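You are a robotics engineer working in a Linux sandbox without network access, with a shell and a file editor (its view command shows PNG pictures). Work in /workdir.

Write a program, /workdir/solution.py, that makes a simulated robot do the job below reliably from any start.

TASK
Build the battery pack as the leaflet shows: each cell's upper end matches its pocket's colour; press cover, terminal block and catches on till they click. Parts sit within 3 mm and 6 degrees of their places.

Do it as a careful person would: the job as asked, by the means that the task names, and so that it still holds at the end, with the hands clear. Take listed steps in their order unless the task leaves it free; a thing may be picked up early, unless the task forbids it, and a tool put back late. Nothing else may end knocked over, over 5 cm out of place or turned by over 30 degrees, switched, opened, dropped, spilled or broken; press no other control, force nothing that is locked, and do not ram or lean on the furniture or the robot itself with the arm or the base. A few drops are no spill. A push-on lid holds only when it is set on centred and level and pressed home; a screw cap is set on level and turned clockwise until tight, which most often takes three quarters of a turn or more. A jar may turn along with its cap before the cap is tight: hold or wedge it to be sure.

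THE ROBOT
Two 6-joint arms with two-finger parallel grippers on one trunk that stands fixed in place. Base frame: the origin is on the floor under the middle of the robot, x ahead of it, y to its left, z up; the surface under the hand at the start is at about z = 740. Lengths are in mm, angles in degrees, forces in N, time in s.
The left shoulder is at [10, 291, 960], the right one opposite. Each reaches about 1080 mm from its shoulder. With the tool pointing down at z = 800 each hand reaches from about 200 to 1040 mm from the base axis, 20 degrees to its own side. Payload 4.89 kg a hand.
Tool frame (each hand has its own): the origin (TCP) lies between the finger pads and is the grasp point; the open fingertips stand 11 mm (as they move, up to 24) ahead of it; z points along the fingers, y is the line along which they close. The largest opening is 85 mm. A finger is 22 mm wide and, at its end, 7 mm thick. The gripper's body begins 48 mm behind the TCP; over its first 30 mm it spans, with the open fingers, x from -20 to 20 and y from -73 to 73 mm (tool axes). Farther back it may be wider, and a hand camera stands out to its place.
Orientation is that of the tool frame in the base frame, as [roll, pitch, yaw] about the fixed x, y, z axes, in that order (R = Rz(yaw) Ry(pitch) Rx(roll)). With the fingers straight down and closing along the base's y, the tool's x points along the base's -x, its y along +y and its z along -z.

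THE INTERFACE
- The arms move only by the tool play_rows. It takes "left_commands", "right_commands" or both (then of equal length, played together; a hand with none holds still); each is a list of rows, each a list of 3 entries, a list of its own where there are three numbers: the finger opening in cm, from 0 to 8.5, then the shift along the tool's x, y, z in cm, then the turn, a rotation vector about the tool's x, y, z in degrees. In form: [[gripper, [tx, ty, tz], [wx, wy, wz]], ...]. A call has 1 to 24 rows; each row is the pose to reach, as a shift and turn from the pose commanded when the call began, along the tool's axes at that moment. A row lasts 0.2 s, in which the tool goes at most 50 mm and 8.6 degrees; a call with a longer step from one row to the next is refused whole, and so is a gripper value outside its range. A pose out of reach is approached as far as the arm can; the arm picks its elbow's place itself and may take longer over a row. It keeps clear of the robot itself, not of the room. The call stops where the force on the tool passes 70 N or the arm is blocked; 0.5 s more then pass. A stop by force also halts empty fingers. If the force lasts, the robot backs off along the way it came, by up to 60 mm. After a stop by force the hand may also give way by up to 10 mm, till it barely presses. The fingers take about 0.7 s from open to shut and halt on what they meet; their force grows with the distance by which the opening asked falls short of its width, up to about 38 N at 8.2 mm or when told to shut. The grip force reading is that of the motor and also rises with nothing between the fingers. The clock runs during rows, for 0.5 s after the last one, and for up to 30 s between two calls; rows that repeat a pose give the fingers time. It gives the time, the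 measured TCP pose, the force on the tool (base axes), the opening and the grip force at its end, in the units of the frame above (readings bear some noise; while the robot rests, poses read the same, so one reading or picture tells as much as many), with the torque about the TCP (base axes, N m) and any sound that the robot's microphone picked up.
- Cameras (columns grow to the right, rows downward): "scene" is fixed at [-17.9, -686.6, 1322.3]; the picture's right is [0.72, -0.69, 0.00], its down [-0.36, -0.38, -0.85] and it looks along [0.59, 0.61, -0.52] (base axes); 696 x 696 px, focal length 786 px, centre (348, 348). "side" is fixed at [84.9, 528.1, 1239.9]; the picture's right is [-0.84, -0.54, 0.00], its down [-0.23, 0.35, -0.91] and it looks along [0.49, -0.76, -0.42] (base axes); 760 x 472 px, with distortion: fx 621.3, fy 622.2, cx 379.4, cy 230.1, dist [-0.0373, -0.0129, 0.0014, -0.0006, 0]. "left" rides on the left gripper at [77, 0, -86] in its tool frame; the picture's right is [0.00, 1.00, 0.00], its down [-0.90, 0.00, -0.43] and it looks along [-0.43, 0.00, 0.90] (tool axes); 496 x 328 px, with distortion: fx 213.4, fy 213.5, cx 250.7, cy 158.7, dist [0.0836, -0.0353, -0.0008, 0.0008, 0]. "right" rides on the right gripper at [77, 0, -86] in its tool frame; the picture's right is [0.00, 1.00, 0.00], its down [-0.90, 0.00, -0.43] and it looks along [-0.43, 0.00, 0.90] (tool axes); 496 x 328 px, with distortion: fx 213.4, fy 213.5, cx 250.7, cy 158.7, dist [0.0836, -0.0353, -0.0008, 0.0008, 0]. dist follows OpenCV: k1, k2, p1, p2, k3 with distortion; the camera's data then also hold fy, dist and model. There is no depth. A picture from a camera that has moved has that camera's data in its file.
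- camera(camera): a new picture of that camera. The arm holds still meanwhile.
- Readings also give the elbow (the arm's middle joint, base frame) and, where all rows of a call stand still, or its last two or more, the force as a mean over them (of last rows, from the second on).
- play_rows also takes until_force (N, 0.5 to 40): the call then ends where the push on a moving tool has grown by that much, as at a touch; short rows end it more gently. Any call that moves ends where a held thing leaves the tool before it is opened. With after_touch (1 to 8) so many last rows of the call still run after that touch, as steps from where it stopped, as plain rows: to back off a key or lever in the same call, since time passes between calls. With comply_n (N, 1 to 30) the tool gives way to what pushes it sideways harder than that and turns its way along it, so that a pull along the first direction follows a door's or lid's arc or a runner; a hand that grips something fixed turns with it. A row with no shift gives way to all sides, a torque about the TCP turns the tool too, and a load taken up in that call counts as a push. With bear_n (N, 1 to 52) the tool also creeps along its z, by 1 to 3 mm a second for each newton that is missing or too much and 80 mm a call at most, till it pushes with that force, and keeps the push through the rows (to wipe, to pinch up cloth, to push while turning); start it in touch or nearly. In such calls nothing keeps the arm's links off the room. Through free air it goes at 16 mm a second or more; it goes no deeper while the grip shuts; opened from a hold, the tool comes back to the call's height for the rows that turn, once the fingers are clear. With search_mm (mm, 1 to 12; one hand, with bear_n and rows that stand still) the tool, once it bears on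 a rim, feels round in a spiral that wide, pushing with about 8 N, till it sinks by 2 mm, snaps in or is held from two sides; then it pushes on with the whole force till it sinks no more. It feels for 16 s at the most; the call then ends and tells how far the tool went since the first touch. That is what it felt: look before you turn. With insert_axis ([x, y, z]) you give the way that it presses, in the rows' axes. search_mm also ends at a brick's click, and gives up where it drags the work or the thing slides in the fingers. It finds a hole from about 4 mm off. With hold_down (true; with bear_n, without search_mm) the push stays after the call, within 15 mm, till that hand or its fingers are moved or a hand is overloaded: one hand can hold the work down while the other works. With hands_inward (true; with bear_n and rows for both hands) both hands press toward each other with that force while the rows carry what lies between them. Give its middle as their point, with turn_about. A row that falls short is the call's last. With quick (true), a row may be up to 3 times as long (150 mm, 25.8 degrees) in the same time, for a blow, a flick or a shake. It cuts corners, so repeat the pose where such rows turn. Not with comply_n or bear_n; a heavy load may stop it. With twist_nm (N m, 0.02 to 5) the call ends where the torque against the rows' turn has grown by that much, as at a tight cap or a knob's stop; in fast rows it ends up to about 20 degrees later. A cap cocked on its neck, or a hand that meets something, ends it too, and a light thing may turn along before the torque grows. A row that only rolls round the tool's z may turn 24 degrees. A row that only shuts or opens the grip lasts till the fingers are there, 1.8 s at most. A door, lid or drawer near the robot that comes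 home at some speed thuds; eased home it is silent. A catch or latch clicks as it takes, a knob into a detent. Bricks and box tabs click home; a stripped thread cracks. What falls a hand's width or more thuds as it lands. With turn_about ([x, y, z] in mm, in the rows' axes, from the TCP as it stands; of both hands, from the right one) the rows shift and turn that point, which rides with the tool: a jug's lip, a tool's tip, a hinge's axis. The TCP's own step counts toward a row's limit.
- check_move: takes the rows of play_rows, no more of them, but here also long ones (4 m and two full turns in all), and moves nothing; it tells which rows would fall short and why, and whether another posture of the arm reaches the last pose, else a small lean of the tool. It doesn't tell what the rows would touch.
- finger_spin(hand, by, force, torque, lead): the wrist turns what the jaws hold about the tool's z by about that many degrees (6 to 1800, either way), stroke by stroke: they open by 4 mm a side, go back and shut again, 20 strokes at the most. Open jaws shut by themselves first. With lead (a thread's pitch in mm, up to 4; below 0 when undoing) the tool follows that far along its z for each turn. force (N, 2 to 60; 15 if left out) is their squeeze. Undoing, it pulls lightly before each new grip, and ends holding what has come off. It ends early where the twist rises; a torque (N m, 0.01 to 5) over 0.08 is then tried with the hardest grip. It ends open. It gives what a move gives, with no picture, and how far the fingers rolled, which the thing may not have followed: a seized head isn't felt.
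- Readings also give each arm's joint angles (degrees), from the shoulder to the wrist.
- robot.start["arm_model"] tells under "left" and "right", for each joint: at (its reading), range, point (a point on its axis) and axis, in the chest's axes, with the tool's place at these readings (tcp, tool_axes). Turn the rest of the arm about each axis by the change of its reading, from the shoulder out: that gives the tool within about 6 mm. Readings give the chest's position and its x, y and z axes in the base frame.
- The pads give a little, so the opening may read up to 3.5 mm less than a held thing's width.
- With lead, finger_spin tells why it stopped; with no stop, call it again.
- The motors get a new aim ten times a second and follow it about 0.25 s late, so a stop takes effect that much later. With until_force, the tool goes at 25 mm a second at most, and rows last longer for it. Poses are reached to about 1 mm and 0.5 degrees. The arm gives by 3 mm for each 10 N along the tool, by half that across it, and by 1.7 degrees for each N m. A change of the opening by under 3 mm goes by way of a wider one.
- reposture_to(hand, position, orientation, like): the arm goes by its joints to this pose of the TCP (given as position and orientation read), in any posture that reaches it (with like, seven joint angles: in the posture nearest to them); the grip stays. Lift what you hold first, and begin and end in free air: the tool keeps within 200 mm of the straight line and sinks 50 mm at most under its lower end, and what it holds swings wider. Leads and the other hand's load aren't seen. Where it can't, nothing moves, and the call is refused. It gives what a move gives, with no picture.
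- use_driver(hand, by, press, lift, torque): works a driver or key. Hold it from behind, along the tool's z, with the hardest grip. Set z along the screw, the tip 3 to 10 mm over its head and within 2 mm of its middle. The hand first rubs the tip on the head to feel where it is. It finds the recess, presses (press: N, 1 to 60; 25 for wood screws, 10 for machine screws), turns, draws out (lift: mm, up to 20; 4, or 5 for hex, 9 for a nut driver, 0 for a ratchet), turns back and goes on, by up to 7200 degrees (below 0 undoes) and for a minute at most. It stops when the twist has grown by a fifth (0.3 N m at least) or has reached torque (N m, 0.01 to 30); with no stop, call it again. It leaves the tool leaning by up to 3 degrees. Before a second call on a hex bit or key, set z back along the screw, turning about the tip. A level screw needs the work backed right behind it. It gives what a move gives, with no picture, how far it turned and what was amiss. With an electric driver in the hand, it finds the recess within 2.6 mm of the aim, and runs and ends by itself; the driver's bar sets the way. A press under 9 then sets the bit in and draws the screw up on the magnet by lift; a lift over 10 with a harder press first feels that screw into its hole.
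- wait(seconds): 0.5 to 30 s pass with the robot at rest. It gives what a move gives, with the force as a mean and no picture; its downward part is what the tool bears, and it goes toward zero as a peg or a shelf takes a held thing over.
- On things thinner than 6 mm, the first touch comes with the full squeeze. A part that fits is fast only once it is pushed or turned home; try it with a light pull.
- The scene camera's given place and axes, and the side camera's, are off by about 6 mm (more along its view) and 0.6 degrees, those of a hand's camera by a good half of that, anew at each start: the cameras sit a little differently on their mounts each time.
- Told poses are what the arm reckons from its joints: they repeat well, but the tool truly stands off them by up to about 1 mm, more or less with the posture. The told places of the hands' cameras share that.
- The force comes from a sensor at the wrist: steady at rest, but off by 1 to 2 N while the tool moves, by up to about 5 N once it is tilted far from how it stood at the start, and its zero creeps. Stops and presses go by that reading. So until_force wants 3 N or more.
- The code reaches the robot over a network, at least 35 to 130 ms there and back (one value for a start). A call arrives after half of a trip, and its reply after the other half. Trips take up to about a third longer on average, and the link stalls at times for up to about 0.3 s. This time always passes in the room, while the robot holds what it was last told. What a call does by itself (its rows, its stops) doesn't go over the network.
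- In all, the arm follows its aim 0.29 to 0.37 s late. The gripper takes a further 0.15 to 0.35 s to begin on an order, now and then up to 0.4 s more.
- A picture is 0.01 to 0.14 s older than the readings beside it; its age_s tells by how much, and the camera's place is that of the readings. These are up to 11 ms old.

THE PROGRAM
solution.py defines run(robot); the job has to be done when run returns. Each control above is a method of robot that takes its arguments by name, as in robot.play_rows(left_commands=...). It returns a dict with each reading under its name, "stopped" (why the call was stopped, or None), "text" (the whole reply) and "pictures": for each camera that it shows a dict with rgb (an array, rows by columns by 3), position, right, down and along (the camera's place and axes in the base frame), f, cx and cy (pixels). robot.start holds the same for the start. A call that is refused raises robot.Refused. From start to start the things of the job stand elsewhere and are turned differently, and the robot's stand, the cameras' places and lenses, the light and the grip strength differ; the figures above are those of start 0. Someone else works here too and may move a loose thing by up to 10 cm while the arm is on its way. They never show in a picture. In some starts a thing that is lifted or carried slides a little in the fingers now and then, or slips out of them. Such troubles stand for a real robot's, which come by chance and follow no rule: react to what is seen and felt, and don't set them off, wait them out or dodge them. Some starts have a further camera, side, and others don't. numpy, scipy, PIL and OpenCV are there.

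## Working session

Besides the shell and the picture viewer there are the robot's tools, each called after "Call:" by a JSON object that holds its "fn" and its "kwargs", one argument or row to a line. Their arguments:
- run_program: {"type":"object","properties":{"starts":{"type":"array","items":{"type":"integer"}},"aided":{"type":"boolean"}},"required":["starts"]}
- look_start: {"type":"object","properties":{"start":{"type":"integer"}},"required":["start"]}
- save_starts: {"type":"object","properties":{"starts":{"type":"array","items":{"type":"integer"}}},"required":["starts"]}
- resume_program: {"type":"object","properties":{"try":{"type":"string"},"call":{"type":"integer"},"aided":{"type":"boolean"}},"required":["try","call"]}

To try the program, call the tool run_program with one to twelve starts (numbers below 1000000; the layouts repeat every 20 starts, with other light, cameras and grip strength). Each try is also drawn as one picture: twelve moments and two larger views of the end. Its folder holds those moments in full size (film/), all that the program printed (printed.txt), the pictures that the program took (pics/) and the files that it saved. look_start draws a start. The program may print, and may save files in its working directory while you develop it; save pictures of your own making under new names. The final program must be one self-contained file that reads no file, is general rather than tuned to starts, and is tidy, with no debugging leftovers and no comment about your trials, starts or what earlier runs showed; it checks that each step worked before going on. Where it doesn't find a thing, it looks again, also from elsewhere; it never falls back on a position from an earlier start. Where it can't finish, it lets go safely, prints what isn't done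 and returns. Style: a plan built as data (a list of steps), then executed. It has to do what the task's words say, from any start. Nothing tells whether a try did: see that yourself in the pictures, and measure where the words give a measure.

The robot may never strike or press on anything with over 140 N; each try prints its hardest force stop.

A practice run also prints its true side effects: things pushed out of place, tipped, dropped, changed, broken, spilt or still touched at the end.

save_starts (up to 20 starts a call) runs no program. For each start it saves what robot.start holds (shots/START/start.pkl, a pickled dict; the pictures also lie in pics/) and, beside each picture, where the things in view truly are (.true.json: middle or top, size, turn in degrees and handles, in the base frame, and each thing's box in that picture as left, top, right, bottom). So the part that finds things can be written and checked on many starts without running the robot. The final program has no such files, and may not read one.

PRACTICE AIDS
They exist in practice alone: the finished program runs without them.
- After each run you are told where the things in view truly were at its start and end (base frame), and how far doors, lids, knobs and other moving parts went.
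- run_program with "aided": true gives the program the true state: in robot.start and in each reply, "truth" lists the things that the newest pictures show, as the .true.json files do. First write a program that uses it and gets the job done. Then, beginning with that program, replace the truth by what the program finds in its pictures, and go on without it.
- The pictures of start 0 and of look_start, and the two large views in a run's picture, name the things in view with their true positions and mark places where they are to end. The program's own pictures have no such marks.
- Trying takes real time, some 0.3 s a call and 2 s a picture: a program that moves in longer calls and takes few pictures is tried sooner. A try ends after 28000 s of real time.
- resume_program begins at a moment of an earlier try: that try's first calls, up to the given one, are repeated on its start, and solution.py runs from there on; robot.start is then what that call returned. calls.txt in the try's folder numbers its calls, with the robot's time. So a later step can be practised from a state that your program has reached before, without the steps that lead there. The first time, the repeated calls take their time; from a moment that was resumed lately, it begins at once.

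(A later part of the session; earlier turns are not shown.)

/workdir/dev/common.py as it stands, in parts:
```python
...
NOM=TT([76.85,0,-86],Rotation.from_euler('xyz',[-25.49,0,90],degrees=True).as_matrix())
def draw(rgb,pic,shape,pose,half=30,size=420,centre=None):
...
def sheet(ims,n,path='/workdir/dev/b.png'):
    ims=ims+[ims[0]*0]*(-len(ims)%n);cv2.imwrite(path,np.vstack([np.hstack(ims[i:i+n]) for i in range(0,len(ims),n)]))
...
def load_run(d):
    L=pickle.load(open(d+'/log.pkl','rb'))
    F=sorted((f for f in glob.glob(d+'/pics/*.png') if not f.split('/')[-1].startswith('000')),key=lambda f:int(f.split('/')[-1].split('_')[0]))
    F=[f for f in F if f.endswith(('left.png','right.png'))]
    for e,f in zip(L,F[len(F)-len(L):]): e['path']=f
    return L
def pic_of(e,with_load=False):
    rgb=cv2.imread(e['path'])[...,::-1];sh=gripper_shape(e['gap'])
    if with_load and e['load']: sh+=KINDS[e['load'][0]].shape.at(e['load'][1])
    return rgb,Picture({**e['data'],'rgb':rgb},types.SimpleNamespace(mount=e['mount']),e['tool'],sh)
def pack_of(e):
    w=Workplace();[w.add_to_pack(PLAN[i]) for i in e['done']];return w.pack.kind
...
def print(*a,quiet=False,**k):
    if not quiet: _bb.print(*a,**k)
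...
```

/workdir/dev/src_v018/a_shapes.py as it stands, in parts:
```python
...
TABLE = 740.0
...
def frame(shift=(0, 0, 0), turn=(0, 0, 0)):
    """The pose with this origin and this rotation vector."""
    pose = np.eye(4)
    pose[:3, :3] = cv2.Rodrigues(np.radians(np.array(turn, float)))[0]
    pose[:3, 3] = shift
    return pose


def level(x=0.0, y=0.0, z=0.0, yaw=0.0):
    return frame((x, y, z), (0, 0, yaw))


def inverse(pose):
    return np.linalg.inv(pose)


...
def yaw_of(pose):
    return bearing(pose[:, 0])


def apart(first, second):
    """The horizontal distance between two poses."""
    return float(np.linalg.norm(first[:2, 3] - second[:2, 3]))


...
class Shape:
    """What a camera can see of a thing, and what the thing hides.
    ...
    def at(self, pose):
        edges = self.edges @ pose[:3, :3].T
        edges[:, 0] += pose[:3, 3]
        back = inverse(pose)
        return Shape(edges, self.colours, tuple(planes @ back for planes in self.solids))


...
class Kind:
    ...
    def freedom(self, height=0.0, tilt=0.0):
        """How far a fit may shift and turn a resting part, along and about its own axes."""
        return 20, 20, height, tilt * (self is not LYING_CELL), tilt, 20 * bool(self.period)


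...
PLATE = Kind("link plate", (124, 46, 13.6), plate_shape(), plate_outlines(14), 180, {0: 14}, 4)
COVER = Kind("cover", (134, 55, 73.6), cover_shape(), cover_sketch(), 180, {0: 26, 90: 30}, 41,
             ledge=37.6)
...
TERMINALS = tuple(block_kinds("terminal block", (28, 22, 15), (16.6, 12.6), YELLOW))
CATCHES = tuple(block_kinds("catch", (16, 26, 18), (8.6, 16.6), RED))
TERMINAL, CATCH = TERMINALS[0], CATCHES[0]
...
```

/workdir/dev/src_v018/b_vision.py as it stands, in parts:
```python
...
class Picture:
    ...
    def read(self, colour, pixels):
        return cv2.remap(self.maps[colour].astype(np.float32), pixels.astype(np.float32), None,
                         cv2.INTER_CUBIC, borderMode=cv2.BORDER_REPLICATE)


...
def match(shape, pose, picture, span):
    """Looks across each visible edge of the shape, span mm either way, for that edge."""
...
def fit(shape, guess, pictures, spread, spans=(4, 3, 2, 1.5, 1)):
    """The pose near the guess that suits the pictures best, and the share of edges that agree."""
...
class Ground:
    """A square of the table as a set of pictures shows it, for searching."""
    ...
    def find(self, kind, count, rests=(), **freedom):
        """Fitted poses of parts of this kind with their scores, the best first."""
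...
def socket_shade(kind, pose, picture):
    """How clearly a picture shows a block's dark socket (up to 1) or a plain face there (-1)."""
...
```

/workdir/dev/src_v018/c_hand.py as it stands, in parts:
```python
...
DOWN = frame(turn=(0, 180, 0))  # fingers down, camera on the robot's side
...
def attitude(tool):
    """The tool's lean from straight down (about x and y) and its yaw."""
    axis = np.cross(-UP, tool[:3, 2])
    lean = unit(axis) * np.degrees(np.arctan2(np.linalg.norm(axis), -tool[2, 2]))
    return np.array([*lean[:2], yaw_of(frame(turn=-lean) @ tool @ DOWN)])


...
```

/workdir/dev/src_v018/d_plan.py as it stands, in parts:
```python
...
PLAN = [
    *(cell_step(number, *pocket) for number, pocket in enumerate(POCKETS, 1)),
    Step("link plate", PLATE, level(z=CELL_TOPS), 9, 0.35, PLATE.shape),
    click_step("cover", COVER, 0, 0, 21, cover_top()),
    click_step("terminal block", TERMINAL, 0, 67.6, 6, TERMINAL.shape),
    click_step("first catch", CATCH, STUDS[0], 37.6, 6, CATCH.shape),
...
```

View /workdir/dev/b.png

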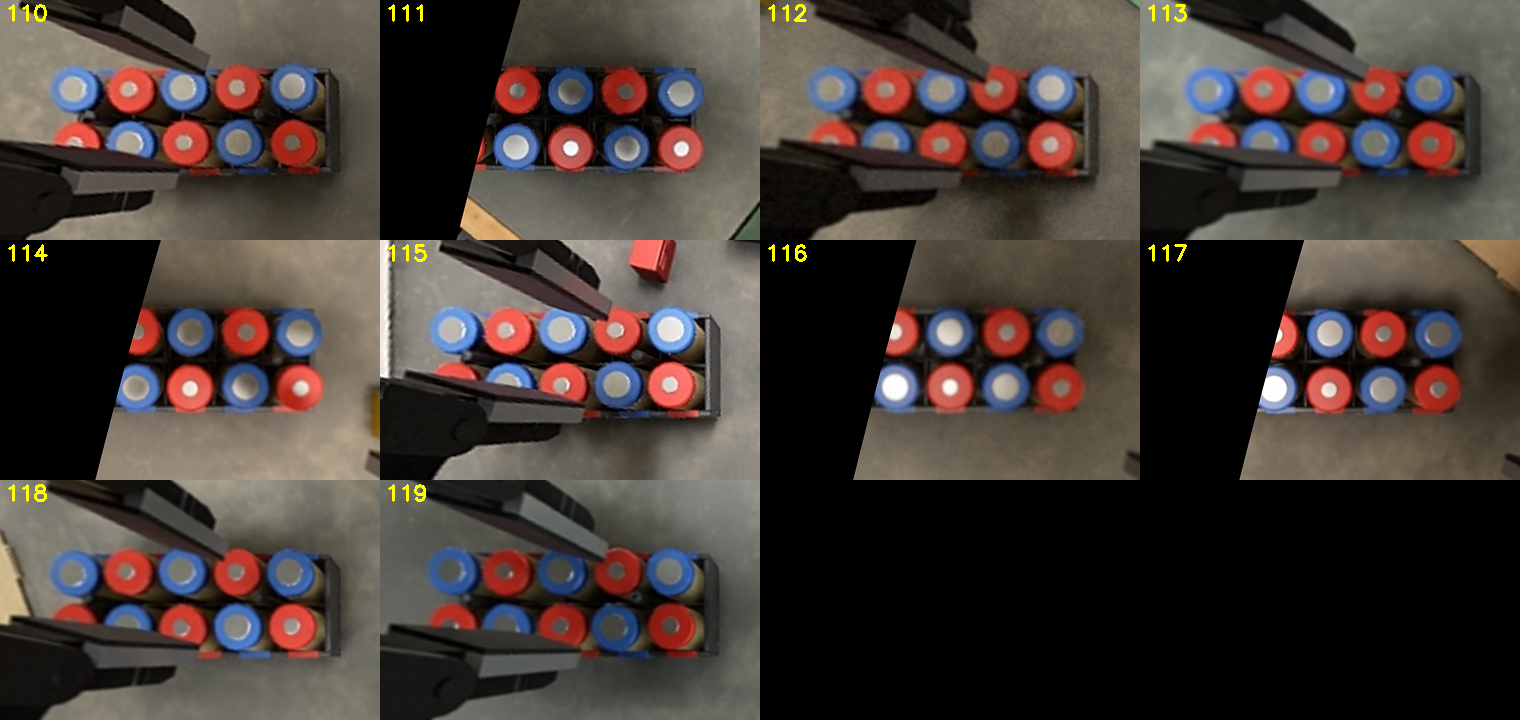

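View /workdir/runs/018_start110/film.png

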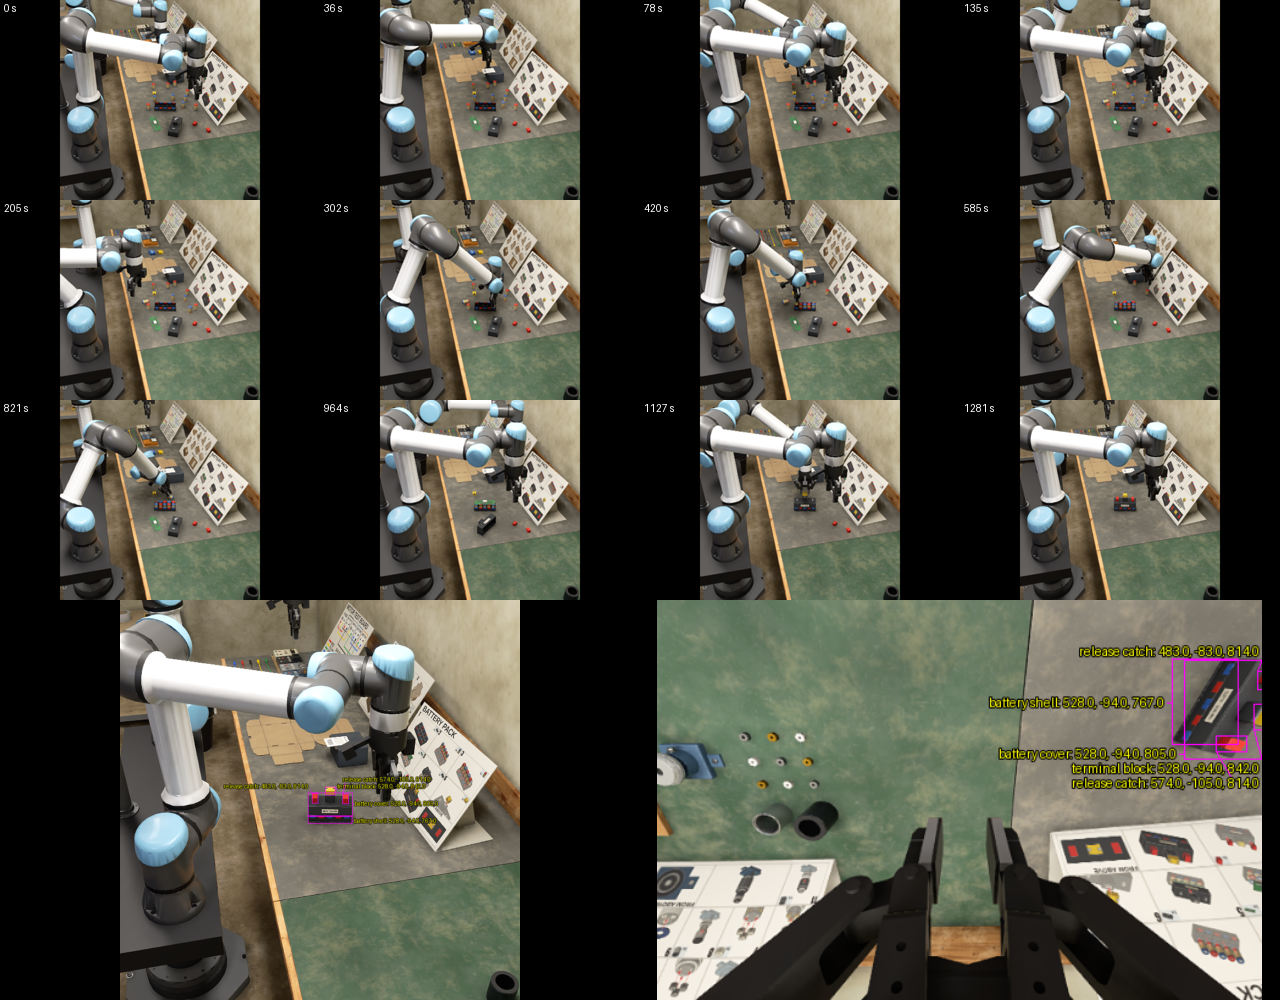

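```bash
cd /workdir && grep -H identify runs/01[4-8]*/log.txt | sed -E 's/runs\/(.*)\/log.txt: *([0-9]+) identify \[\(([0-9]), ([0-9.]+)\)(.*)/\4 \3 \1:\2 \5/' | sort -n | head -24; grep -h identify runs/01[4-8]*/log.txt | wc -l; cat dev/common.py | head -80; cat dev/see.py
```

```text
0.56 0 018_start119:392 , (3, 0.51), (0, 0.36)] terminal block
0.62 0 018_start116:450 , (3, 0.56), (2, 0.4)] catch
0.65 0 018_start116:400 , (3, 0.59), (0, 0.29)] terminal block
0.68 0 018_start119:435 , (3, 0.61), (0, 0.39)] terminal block
0.68 0 018_start119:484 , (3, 0.61), (1, 0.52)] catch
0.68 1 016_start2:730 , (1, 0.64), (1, 0.29)] terminal block on its side
0.69 0 018_start116:437 , (3, 0.62), (1, 0.45)] catch
0.71 0 016_start18:589 , (3, 0.64), (2, 0.29)] terminal block
0.71 0 016_start4:681 , (3, 0.64), (0, 0.34)] terminal block
0.73 0 017_start105:331 , (3, 0.66), (0, 0.43)] terminal block
0.74 0 016_start19:658 , (3, 0.67), (0, 0.43)] terminal block
0.74 0 017_start108:439 , (3, 0.67), (3, 0.37)] catch
0.74 2 016_start18:646 , (2, 0.66), (1, 0.35)] terminal block on its side
0.75 0 015_start8:569 , (3, 0.68), (1, 0.5)] catch
0.75 0 016_start18:689 , (3, 0.68), (0, 0.41)] terminal block
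0.75 0 016_start2:676 , (3, 0.68), (0, 0.37)] terminal block
0.75 0 017_start108:393 , (3, 0.68), (0, 0.43)] terminal block
0.76 0 017_start102:328 , (3, 0.68), (0, 0.45)] terminal block
0.77 0 017_start101:331 , (3, 0.69), (0, 0.34)] terminal block
0.78 0 015_start7:684 , (3, 0.7), (0, 0.48)] terminal block
0.78 0 017_start109:362 , (3, 0.7), (1, 0.44)] catch
0.78 0 018_start110:562 , (3, 0.7), (0, 0.4)] terminal block
0.78 0 018_start117:414 , (3, 0.7), (0, 0.5)] terminal block
0.79 0 016_start15:737 , (3, 0.75), (1, 0.49)] catch
111
import sys,pickle,time,glob,types
exec(''.join(open(f).read() for f in sorted(glob.glob('/workdir/src/[a-z]_*.py'))))
def TT(p,R):
    M=np.eye(4);M[:3,:3]=R;M[:3,3]=p;return M
NOM=TT([76.85,0,-86],Rotation.from_euler('xyz',[-25.49,0,90],degrees=True).as_matrix())
def draw(rgb,pic,shape,pose,half=30,size=420,centre=None):
    pl=shape.at(pose);sight=pic.camera[:3,3]-pl.edges[:,0];f=np.einsum('nfk,nk->nf',pl.edges[:,3:],sight).prod(1)<=0
    f&=pic.sees(pl.edges[:,0],pl.solids);u=pic.project(pl.edges[f,0]);m=match(shape,pose,pic,1)
    c=pic.project(pl.edges[:,0]).mean(0) if centre is None else np.array(centre);k=size/2/half
    im=cv2.warpAffine(rgb[...,::-1],np.array([[k,0,size/2-k*c[0]],[0,k,size/2-k*c[1]]]),(size,size),flags=cv2.INTER_CUBIC)
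    for p in u: cv2.circle(im,tuple(np.round((p-c)*k+size/2).astype(int)),2 if k>4 else 1,(255,0,255),-1)
    if len(m.points):
        for p in pic.project(carry(pose,m.points))[abs(m.misses(pose))<1]: cv2.circle(im,tuple(np.round((p-c)*k+size/2).astype(int)),2 if k>4 else 1,(0,255,0),-1)
    return im
def sheet(ims,n,path='/workdir/dev/b.png'):
    ims=ims+[ims[0]*0]*(-len(ims)%n);cv2.imwrite(path,np.vstack([np.hstack(ims[i:i+n]) for i in range(0,len(ims),n)]))
KINDS={k.name:k for k in list(globals().values()) if isinstance(k,Kind)}
def load_run(d):
    L=pickle.load(open(d+'/log.pkl','rb'))
    F=sorted((f for f in glob.glob(d+'/pics/*.png') if not f.split('/')[-1].startswith('000')),key=lambda f:int(f.split('/')[-1].split('_')[0]))
    F=[f for f in F if f.endswith(('left.png','right.png'))]
    for e,f in zip(L,F[len(F)-len(L):]): e['path']=f
    return L
def pic_of(e,with_load=False):
    rgb=cv2.imread(e['path'])[...,::-1];sh=gripper_shape(e['gap'])
    if with_load and e['load']: sh+=KINDS[e['load'][0]].shape.at(e['load'][1])
    return rgb,Picture({**e['data'],'rgb':rgb},types.SimpleNamespace(mount=e['mount']),e['tool'],sh)
def pack_of(e):
    w=Workplace();[w.add_to_pack(PLAN[i]) for i in e['done']];return w.pack.kind
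import builtins as _bb
def print(*a,quiet=False,**k):
    if not quiet: _bb.print(*a,**k)
np.set_printoptions(suppress=True)
def job_of(d,which=0):
    """a Job with the table as the survey of that run showed it"""
    L=load_run(d);M={e['side']:e['mount'] for e in L};S=[e for e in L if e['by']=='survey'][12*which:12*which+12]
    for e in S: e['mount']=M[e['side']]
    st=pickle.load(open(f'/workdir/shots/{int(d.split("start")[-1])%20}/start.pkl','rb'))
    j=Job(types.SimpleNamespace(start=st,Refused=ValueError))
    for i in S[0]['done']: j.table.add_to_pack(PLAN[i])
    j.pack.pose=next(e['pack'] for e in L if e['n']>S[-1]['n'] and e['by']!='calibrate');j.P=[pic_of(e)[1] for e in S];j.table.find_parts(PLAN[len(S[0]['done']):],j.P,lambda:[pic_of(e)[1] for e in L if e['n']>S[-1]['n'] and e['by']=='look_round'][:3]);j.L=L;j.S=S
    return j
def plan_view(j,k=.6):
    im=np.full((int(800*k),int(1000*k),3),255,np.uint8);U=lambda p:(int((500-p[1])*k),int((980-p[0])*k))
    for p in j.table.clutter.data: cv2.circle(im,U(p),1,(170,170,255),-1)
    for p in j.table.spots: cv2.circle(im,U(p[:2,3]),1,(0,160,0),-1)
    for t in [j.pack]+j.table.loose: cv2.fillPoly(im,[np.array([U(p) for p in carry(t.pose,rectangle(*t.kind.size[:2]))])],(0,0,0))
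    return im,U
exec(open('/workdir/dev/common.py').read())
ims=[]
for a in sys.argv[1:]:
    d,n,name=a.split(':');n=int(n)
    L=[e for e in load_run('runs/'+d) if e['n']<=n][-16:]
    if ',' in name: c=np.array([[*map(float,name.split(',')),755]])
    else:
        T=list({tuple(t['centre']):t for e in L for t in e['truth'] or [] if name in t['name']}.values());print(T,L[-1]['pack'][:2,3].round());c=np.array([max(T,key=lambda t:abs(np.sin(np.radians(t['tilt']))))['centre']])
    V=sorted(((np.linalg.norm((e['tool']@e['mount'])[:3,3]-c),e['n'],e) for e in L));row=[]
    for dist,_,e in V:
        r,p=pic_of(e)
        if p.overlooks(c,.5)[0] and len(row)<4: row.append(draw(r,p,Shape(RED_CELL.shape.edges[:1],RED_CELL.shape.colours[:1]),level(),(24000 if name in('cover','plate') else 12000)/dist,300,p.project(c)[0]))
    ims+=row+[row[0]*0]*(4-len(row))
sheet(ims,4)
```

```bash
cd /workdir && cat > dev/t_ident.py <<'E'
exec(open('/workdir/dev/common.py').read())
ims=[]
for d,n,kind,xy,yaw in (('018_start119',392,TERMINAL,(681,-230),-158),('018_start116',450,CATCH,None,None),('018_start116',400,TERMINAL,(371,6),141)):
    L=[e for e in load_run('runs/'+d) if e['n']<=n and e['by']=='look_round'][-3:]
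    P=[pic_of(e) for e in L]
    cands=[(xy,yaw)] if xy else [((433,-55),-91),((345,-78),166)]
    pose,s=max((fit(kind.shape,level(*c,TABLE,y),[p for _,p in P],kind.freedom()) for c,y in cands),key=lambda t:t[1])
    print(d,L[0]['side'],round(s,2),pose[:2,3].round(1), (inverse(NOM)@L[0]['mount'])[:3,3].round(1))
    for (r,p),e in zip(P,L):
        q,t=fit(kind.shape,pose,[p],kind.freedom());print('   ',round(t,2),(q-pose)[:2,3].round(1),round(yaw_of(inverse(pose)@q),1),e['tool'][:3,3].round(), attitude(e['tool']).round(1))
        ims.append(draw(r,p,kind.shape,pose,40,330))
sheet(ims,3)
E
python3 dev/t_ident.py
```

```text
018_start119 right 0.59 [ 680.4 -229.8] [-1.9  2.1  2.2]
    0.67 [ 0.3 -1.2] 0.7 [ 680. -197.  789.] [ -0.1  -0.1 -90. ]
    0.8 [0.9 0.3] 0.4 [ 646. -230.  788.] [ 0.  -0.1  0.1]
    0.85 [-0.5  0.5] 0.6 [ 680. -265.  788.] [-0.1  0.1 90.2]
018_start116 right 0.76 [344.5 -77.4] [ 0.2  0.1 -0.4]
    0.0 [0. 0.] -0.0 [433. -18. 792.] [  0.   -0.2 -90. ]
    0.94 [ 0.2 -0.2] -0.1 [396. -55. 791.] [ 0.1 -0.  -0.3]
    0.97 [-1.4  0.7] 0.3 [432. -90. 792.] [ 0.1  0.  90.2]
018_start116 right 0.64 [371.5   6.9] [ 0.2  0.1 -0.4]
    0.63 [ 0.  -0.9] 0.2 [371.  40. 788.] [ -0.3  -0.1 -90. ]
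    0.73 [0.5 0.1] 0.3 [338.   7. 787.] [-0.1 -0.1  0.4]
    0.73 [-0.4  0.7] -0.3 [371. -27. 788.] [-0.  -0.2 90. ]
```

View /workdir/dev/b.png

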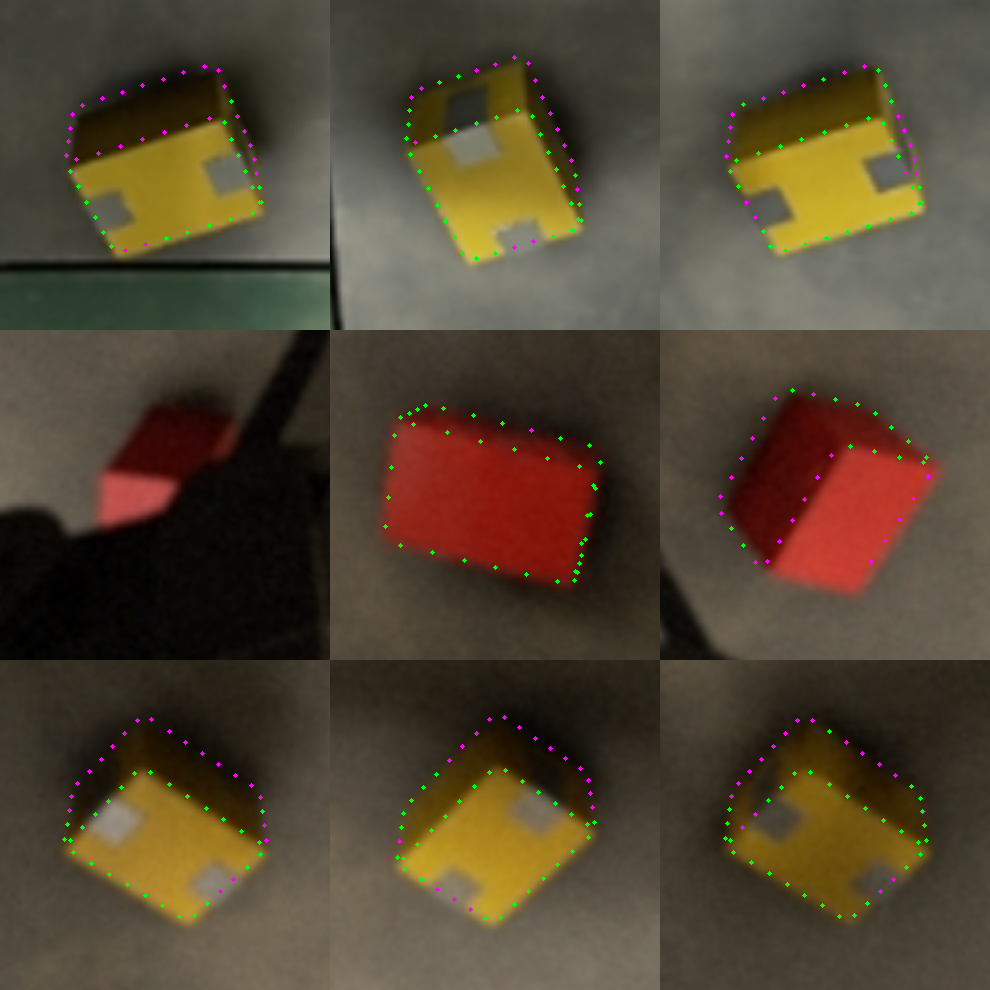

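```bash
cd /workdir && cat > dev/t_ident2.py <<'E'
exec(open('/workdir/dev/common.py').read())
import re
R=[]
for d in sorted(glob.glob('runs/01[5-8]*')):
    L=None
    for l in open(d+'/log.txt'):
        m=re.match(r'\s*(\d+) identify \[\((\d), ([\d.]+)\).*\] (.*)',l)
        if not m: continue
        L=L or load_run(d);n=int(m[1]);fam=TERMINALS if 'term' in m[4] else CATCHES;true=fam[int(m[2])]
        E=[e for e in L if n-16<e['n']<=n and e['by']=='look_round'][-3:]
        tgt=lambda e:(e['tool']@DOWN@level(.7*(e['tool'][2,3]-TABLE)))[:2,3]
        c=np.median([tgt(e) for e in E],0);P=[pic_of(e)[1] for e in E]
        f=Ground(P,c,40).find(true,3)
        if not f or f[0][1]<.45: print('skip',d,n);continue
        pose0=f[0][0];row=[]
        for h,w in ((0,.1),(0.3,.1),(1,.1),(0,.2),(0.3,.2),(1,.2)):
            S=[]
            for kind in fam:
                for yaw in range(0,kind.period,90):
                    pose,s=fit(kind.shape,pose0@level(yaw=yaw),P,kind.freedom(height=h))
                    sh=sum(socket_shade(kind,pose,p) for p in P);S.append((s*(1+w*np.clip(sh,-1,1)),fam.index(kind)))
            S.sort(reverse=True);a=max(s for s,k in S if k==int(m[2]));b=max(s for s,k in S if k!=int(m[2]) and k+int(m[2])!=3 or (k,int(m[2])) in((1,2),(2,1)))
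            row+=[a,b/a]
        R.append(row)
R=np.array(R);print(len(R));print('min score',R[:,::2].min(0).round(2));print('worst ratios',np.sort(R[:,1::2],0)[-4:].round(2))
E
time python3 dev/t_ident2.py
```

```text
skip runs/016_start2 730
110
min score [0.56 0.66 0.67 0.56 0.66 0.67]
worst ratios [[0.68 0.72 0.82 0.66 0.7  0.81]
 [0.7  0.73 0.83 0.67 0.71 0.82]
 [0.72 0.74 0.84 0.7  0.71 0.84]
 [0.76 0.75 0.88 0.74 0.72 0.88]]
real	3m35.118s
user	3m32.784s
sys	0m0.915s
```

```bash
cd /workdir && cat > dev/scores.py <<'E'
import sys,re,collections,numpy as np
D=collections.defaultdict(list)
for d in sys.argv[1:]:
    step=''
    for l in open(d+'/log.txt'):
        w=l.split()
        if len(w)<3: continue
        if w[1]=='==': step=w[-1] if w[2]!='cell' else 'cell'
        if w[1]=='pick': D['pick '+re.split('left |right ',l)[1].strip()].append((float(w[2]),d[-3:]+':'+w[0]))
        if w[1] in('check','pack','held'): D[w[1]+' '+step].append((float(w[2]),d[-3:]+':'+w[0]))
        if w[1]=='found':
            m=re.search(r'found (\D+) ([\d.]+)',l);D['found '+m[1]].append((float(m[2]),d[-3:]+':'+w[0]))
for k in sorted(D):
    v=sorted(x for x in D[k] if x[0]>.3);print(k,len(v),' '.join(f'{a}({b})' for a,b in v[:4]),'med',v[len(v)//2][0])
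E
python3 dev/scores.py runs/01[78]*
```

```text
check block 20 0.8(114:396) 0.83(100:371) 0.83(109:350) 0.83(115:380) med 0.9
check catch 40 0.92(100:416) 0.92(107:443) 0.92(116:490) 0.94(104:497) med 1.0
check cell 202 0.34(110:125) 0.74(100:184) 0.79(109:122) 0.82(100:164) med 0.92
check cover 20 0.71(116:388) 0.74(110:550) 0.74(117:401) 0.76(114:359) med 0.87
check plate 20 0.63(116:324) 0.77(100:295) 0.77(113:336) 0.77(119:360) med 0.82
found catch 78 0.73(114:184) 0.74(100:47) 0.75(103:47) 0.75(114:46) med 0.92
found cell on its side 8 0.65(114:184) 0.7(103:147) 0.71(116:189) 0.72(110:87) med 0.76
found cell, blue end up 108 0.59(112:46) 0.61(114:46) 0.63(102:46) 0.63(112:46) med 0.76
found cell, red end up 176 0.67(114:46) 0.7(100:47) 0.71(100:47) 0.73(114:184) med 0.92
found cover 37 0.7(100:47) 0.74(116:364) 0.75(114:184) 0.78(109:46) med 0.86
found cover on its side 1 0.87(110:514) med 0.87
found link plate 36 0.65(114:46) 0.72(100:47) 0.81(114:184) 0.83(113:85) med 0.91
found terminal block 39 0.66(114:184) 0.68(119:422) 0.7(113:47) 0.71(114:46) med 0.84
held block 20 0.47(117:425) 0.59(119:446) 0.6(116:412) 0.62(108:404) med 0.71
held catch 40 0.36(119:495) 0.38(100:408) 0.48(105:388) 0.5(116:482) med 0.69
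held cell 200 0.32(116:223) 0.57(109:57) 0.63(109:172) 0.63(109:95) med 0.86
held cover 20 0.57(116:376) 0.58(119:371) 0.64(103:330) 0.71(114:346) med 0.77
held plate 20 0.76(116:316) 0.78(109:282) 0.82(119:352) 0.83(102:284) med 0.89
pack block 20 0.66(117:425) 0.68(105:342) 0.72(116:412) 0.74(100:363) med 0.82
pack catch 40 0.66(117:493) 0.67(117:470) 0.74(118:455) 0.76(111:433) med 0.87
pack cell 200 0.5(116:223) 0.51(117:252) 0.52(116:242) 0.55(101:245) med 0.81
pack cover 20 0.74(119:371) 0.75(108:371) 0.76(117:388) 0.77(100:306) med 0.83
pack plate 20 0.76(113:328) 0.78(116:316) 0.8(117:364) 0.82(112:278) med 0.85
pick catch 40 0.85(100:421) 0.9(119:511) 0.92(116:453) 0.92(117:462) med 1.0
pick cell on its side 27 0.73(119:244) 0.77(100:223) 0.79(116:253) 0.79(117:297) med 0.9
pick cell, blue end up 106 0.92(100:167) 0.92(100:89) 0.92(103:170) 0.92(104:203) med 0.95
pick cell, red end up 123 0.89(109:106) 0.92(116:287) 0.92(117:334) 0.95(100:109) med 0.95
pick cover 22 0.64(116:327) 0.67(114:338) 0.68(116:368) 0.77(110:532) med 0.88
pick cover on its side 1 0.88(110:517) med 0.88
pick link plate 21 0.9(116:308) 0.95(119:344) 0.96(104:348) 0.96(109:274) med 0.98
pick terminal block 22 0.78(103:354) 0.8(105:334) 0.8(113:372) 0.82(100:329) med 0.85
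```

```bash
cd /workdir && cat > dev/t_low.py <<'E'
exec(open('/workdir/dev/common.py').read())
ims=[]
def get(d,n): return [e for e in load_run('runs/'+d) if e['n']<=n][-1]
e=get('018_start116',324);r,p=pic_of(e);st=PLAN[10];pk=pack_of(e)
sh=PLATE.shape+Shape(solids=pk.shape.at(inverse(st.place)).solids)
for h in (0,.3,1):
    q,s=fit(sh,e['pack']@st.place,[p],PLATE.freedom(h));print(s,q[2,3])
q,s=fit(sh,e['pack']@st.place,[p],PLATE.freedom());ims.append(draw(r,p,sh,q,130,560))
for d,n,c in (('018_start116',327,(635,-198,TABLE,74)),('018_start114',338,(600,-75,TABLE,40))):
    e=get(d,n);r,p=pic_of(e)
    for h in (0,.3,1):
        q,s=fit(COVER.shape,level(*c),[p],COVER.freedom(h));print(s,q[2,3])
    q,s=fit(COVER.shape,level(*c),[p],COVER.freedom());ims.append(draw(r,p,COVER.shape,q,130,560))
sheet(ims,3)
E
python3 dev/t_low.py
```

```text
0.6296296296296297 787.0
0.6759259259259259 787.1866561231429
0.719626168224299 788.1346493911
0.6907216494845361 740.0
0.6804123711340206 740.2243790132961
0.7010309278350515 740.8817460938665
0.6702127659574468 740.0
0.6914893617021277 740.0495753109394
0.6914893617021277 740.2542419768606
```

View /workdir/dev/b.png

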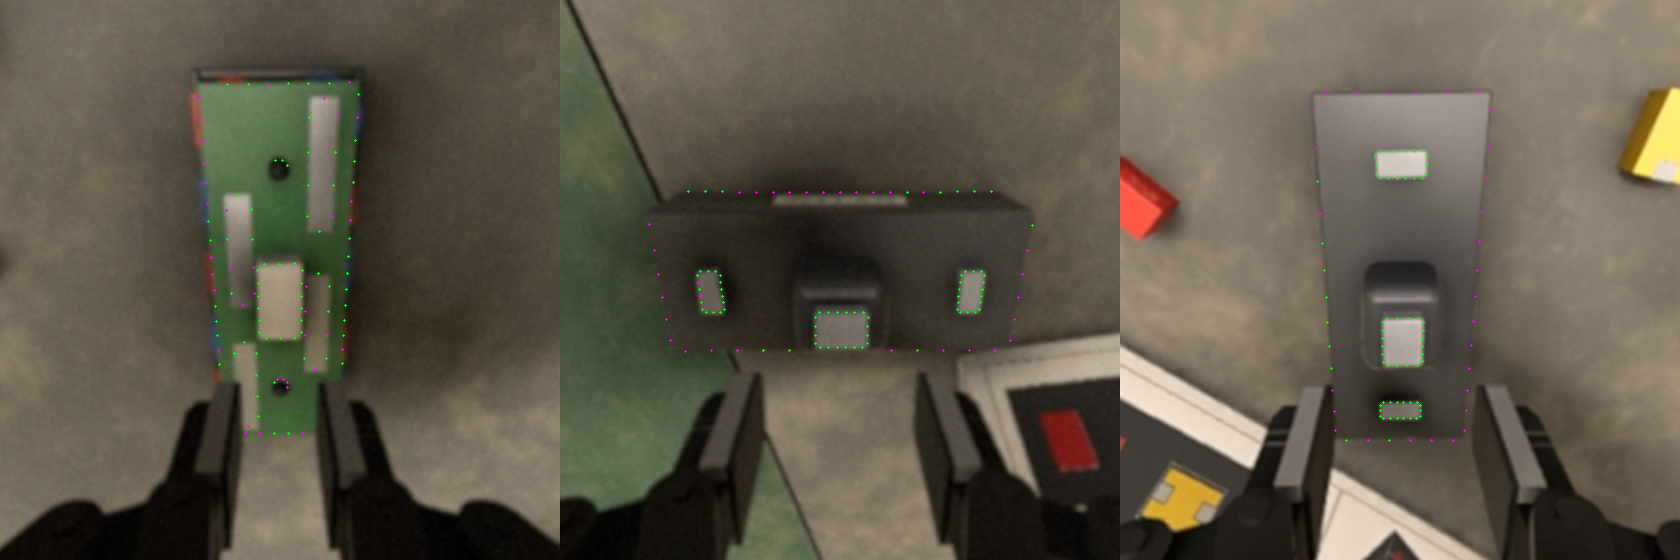

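```bash
cd /workdir && cat > dev/t_low2.py <<'E'
exec(open('/workdir/dev/common.py').read())
R={10:[],11:[]}
for d in sorted(glob.glob('runs/01[78]*')):
    L=load_run(d)
    for i in R:
        e=[e for e in L if e['by']=='is_in_place' and len(e['done'])==i][-1];r,p=pic_of(e);st=PLAN[i];pk=pack_of(e)
        sh=st.kind.shape+Shape(solids=pk.shape.at(inverse(st.place)).solids);row=[]
        for off in (level(),level(z=-3.5),level(z=-7),frame((0,0,-3.5),(0,5,0)),frame((0,0,-3.5),(0,-5,0)),level(z=-15)):
            q,s=fit(sh,e['pack']@st.place@off,[p],st.kind.freedom());row.append(s*(apart(q,e['pack']@st.place)<4))
        R[i].append(row)
for i in R: print(i,np.percentile(R[i],[0,50,100],axis=0).round(2))
E
python3 dev/t_low2.py
```

```text
10 [[0.63 0.57 0.45 0.56 0.56 0.2 ]
 [0.82 0.71 0.54 0.68 0.67 0.26]
 [0.86 0.8  0.61 0.77 0.76 0.32]]
11 [[0.71 0.36 0.   0.   0.   0.16]
 [0.87 0.53 0.38 0.   0.14 0.23]
 [0.99 0.63 0.51 0.59 0.6  0.28]]
```

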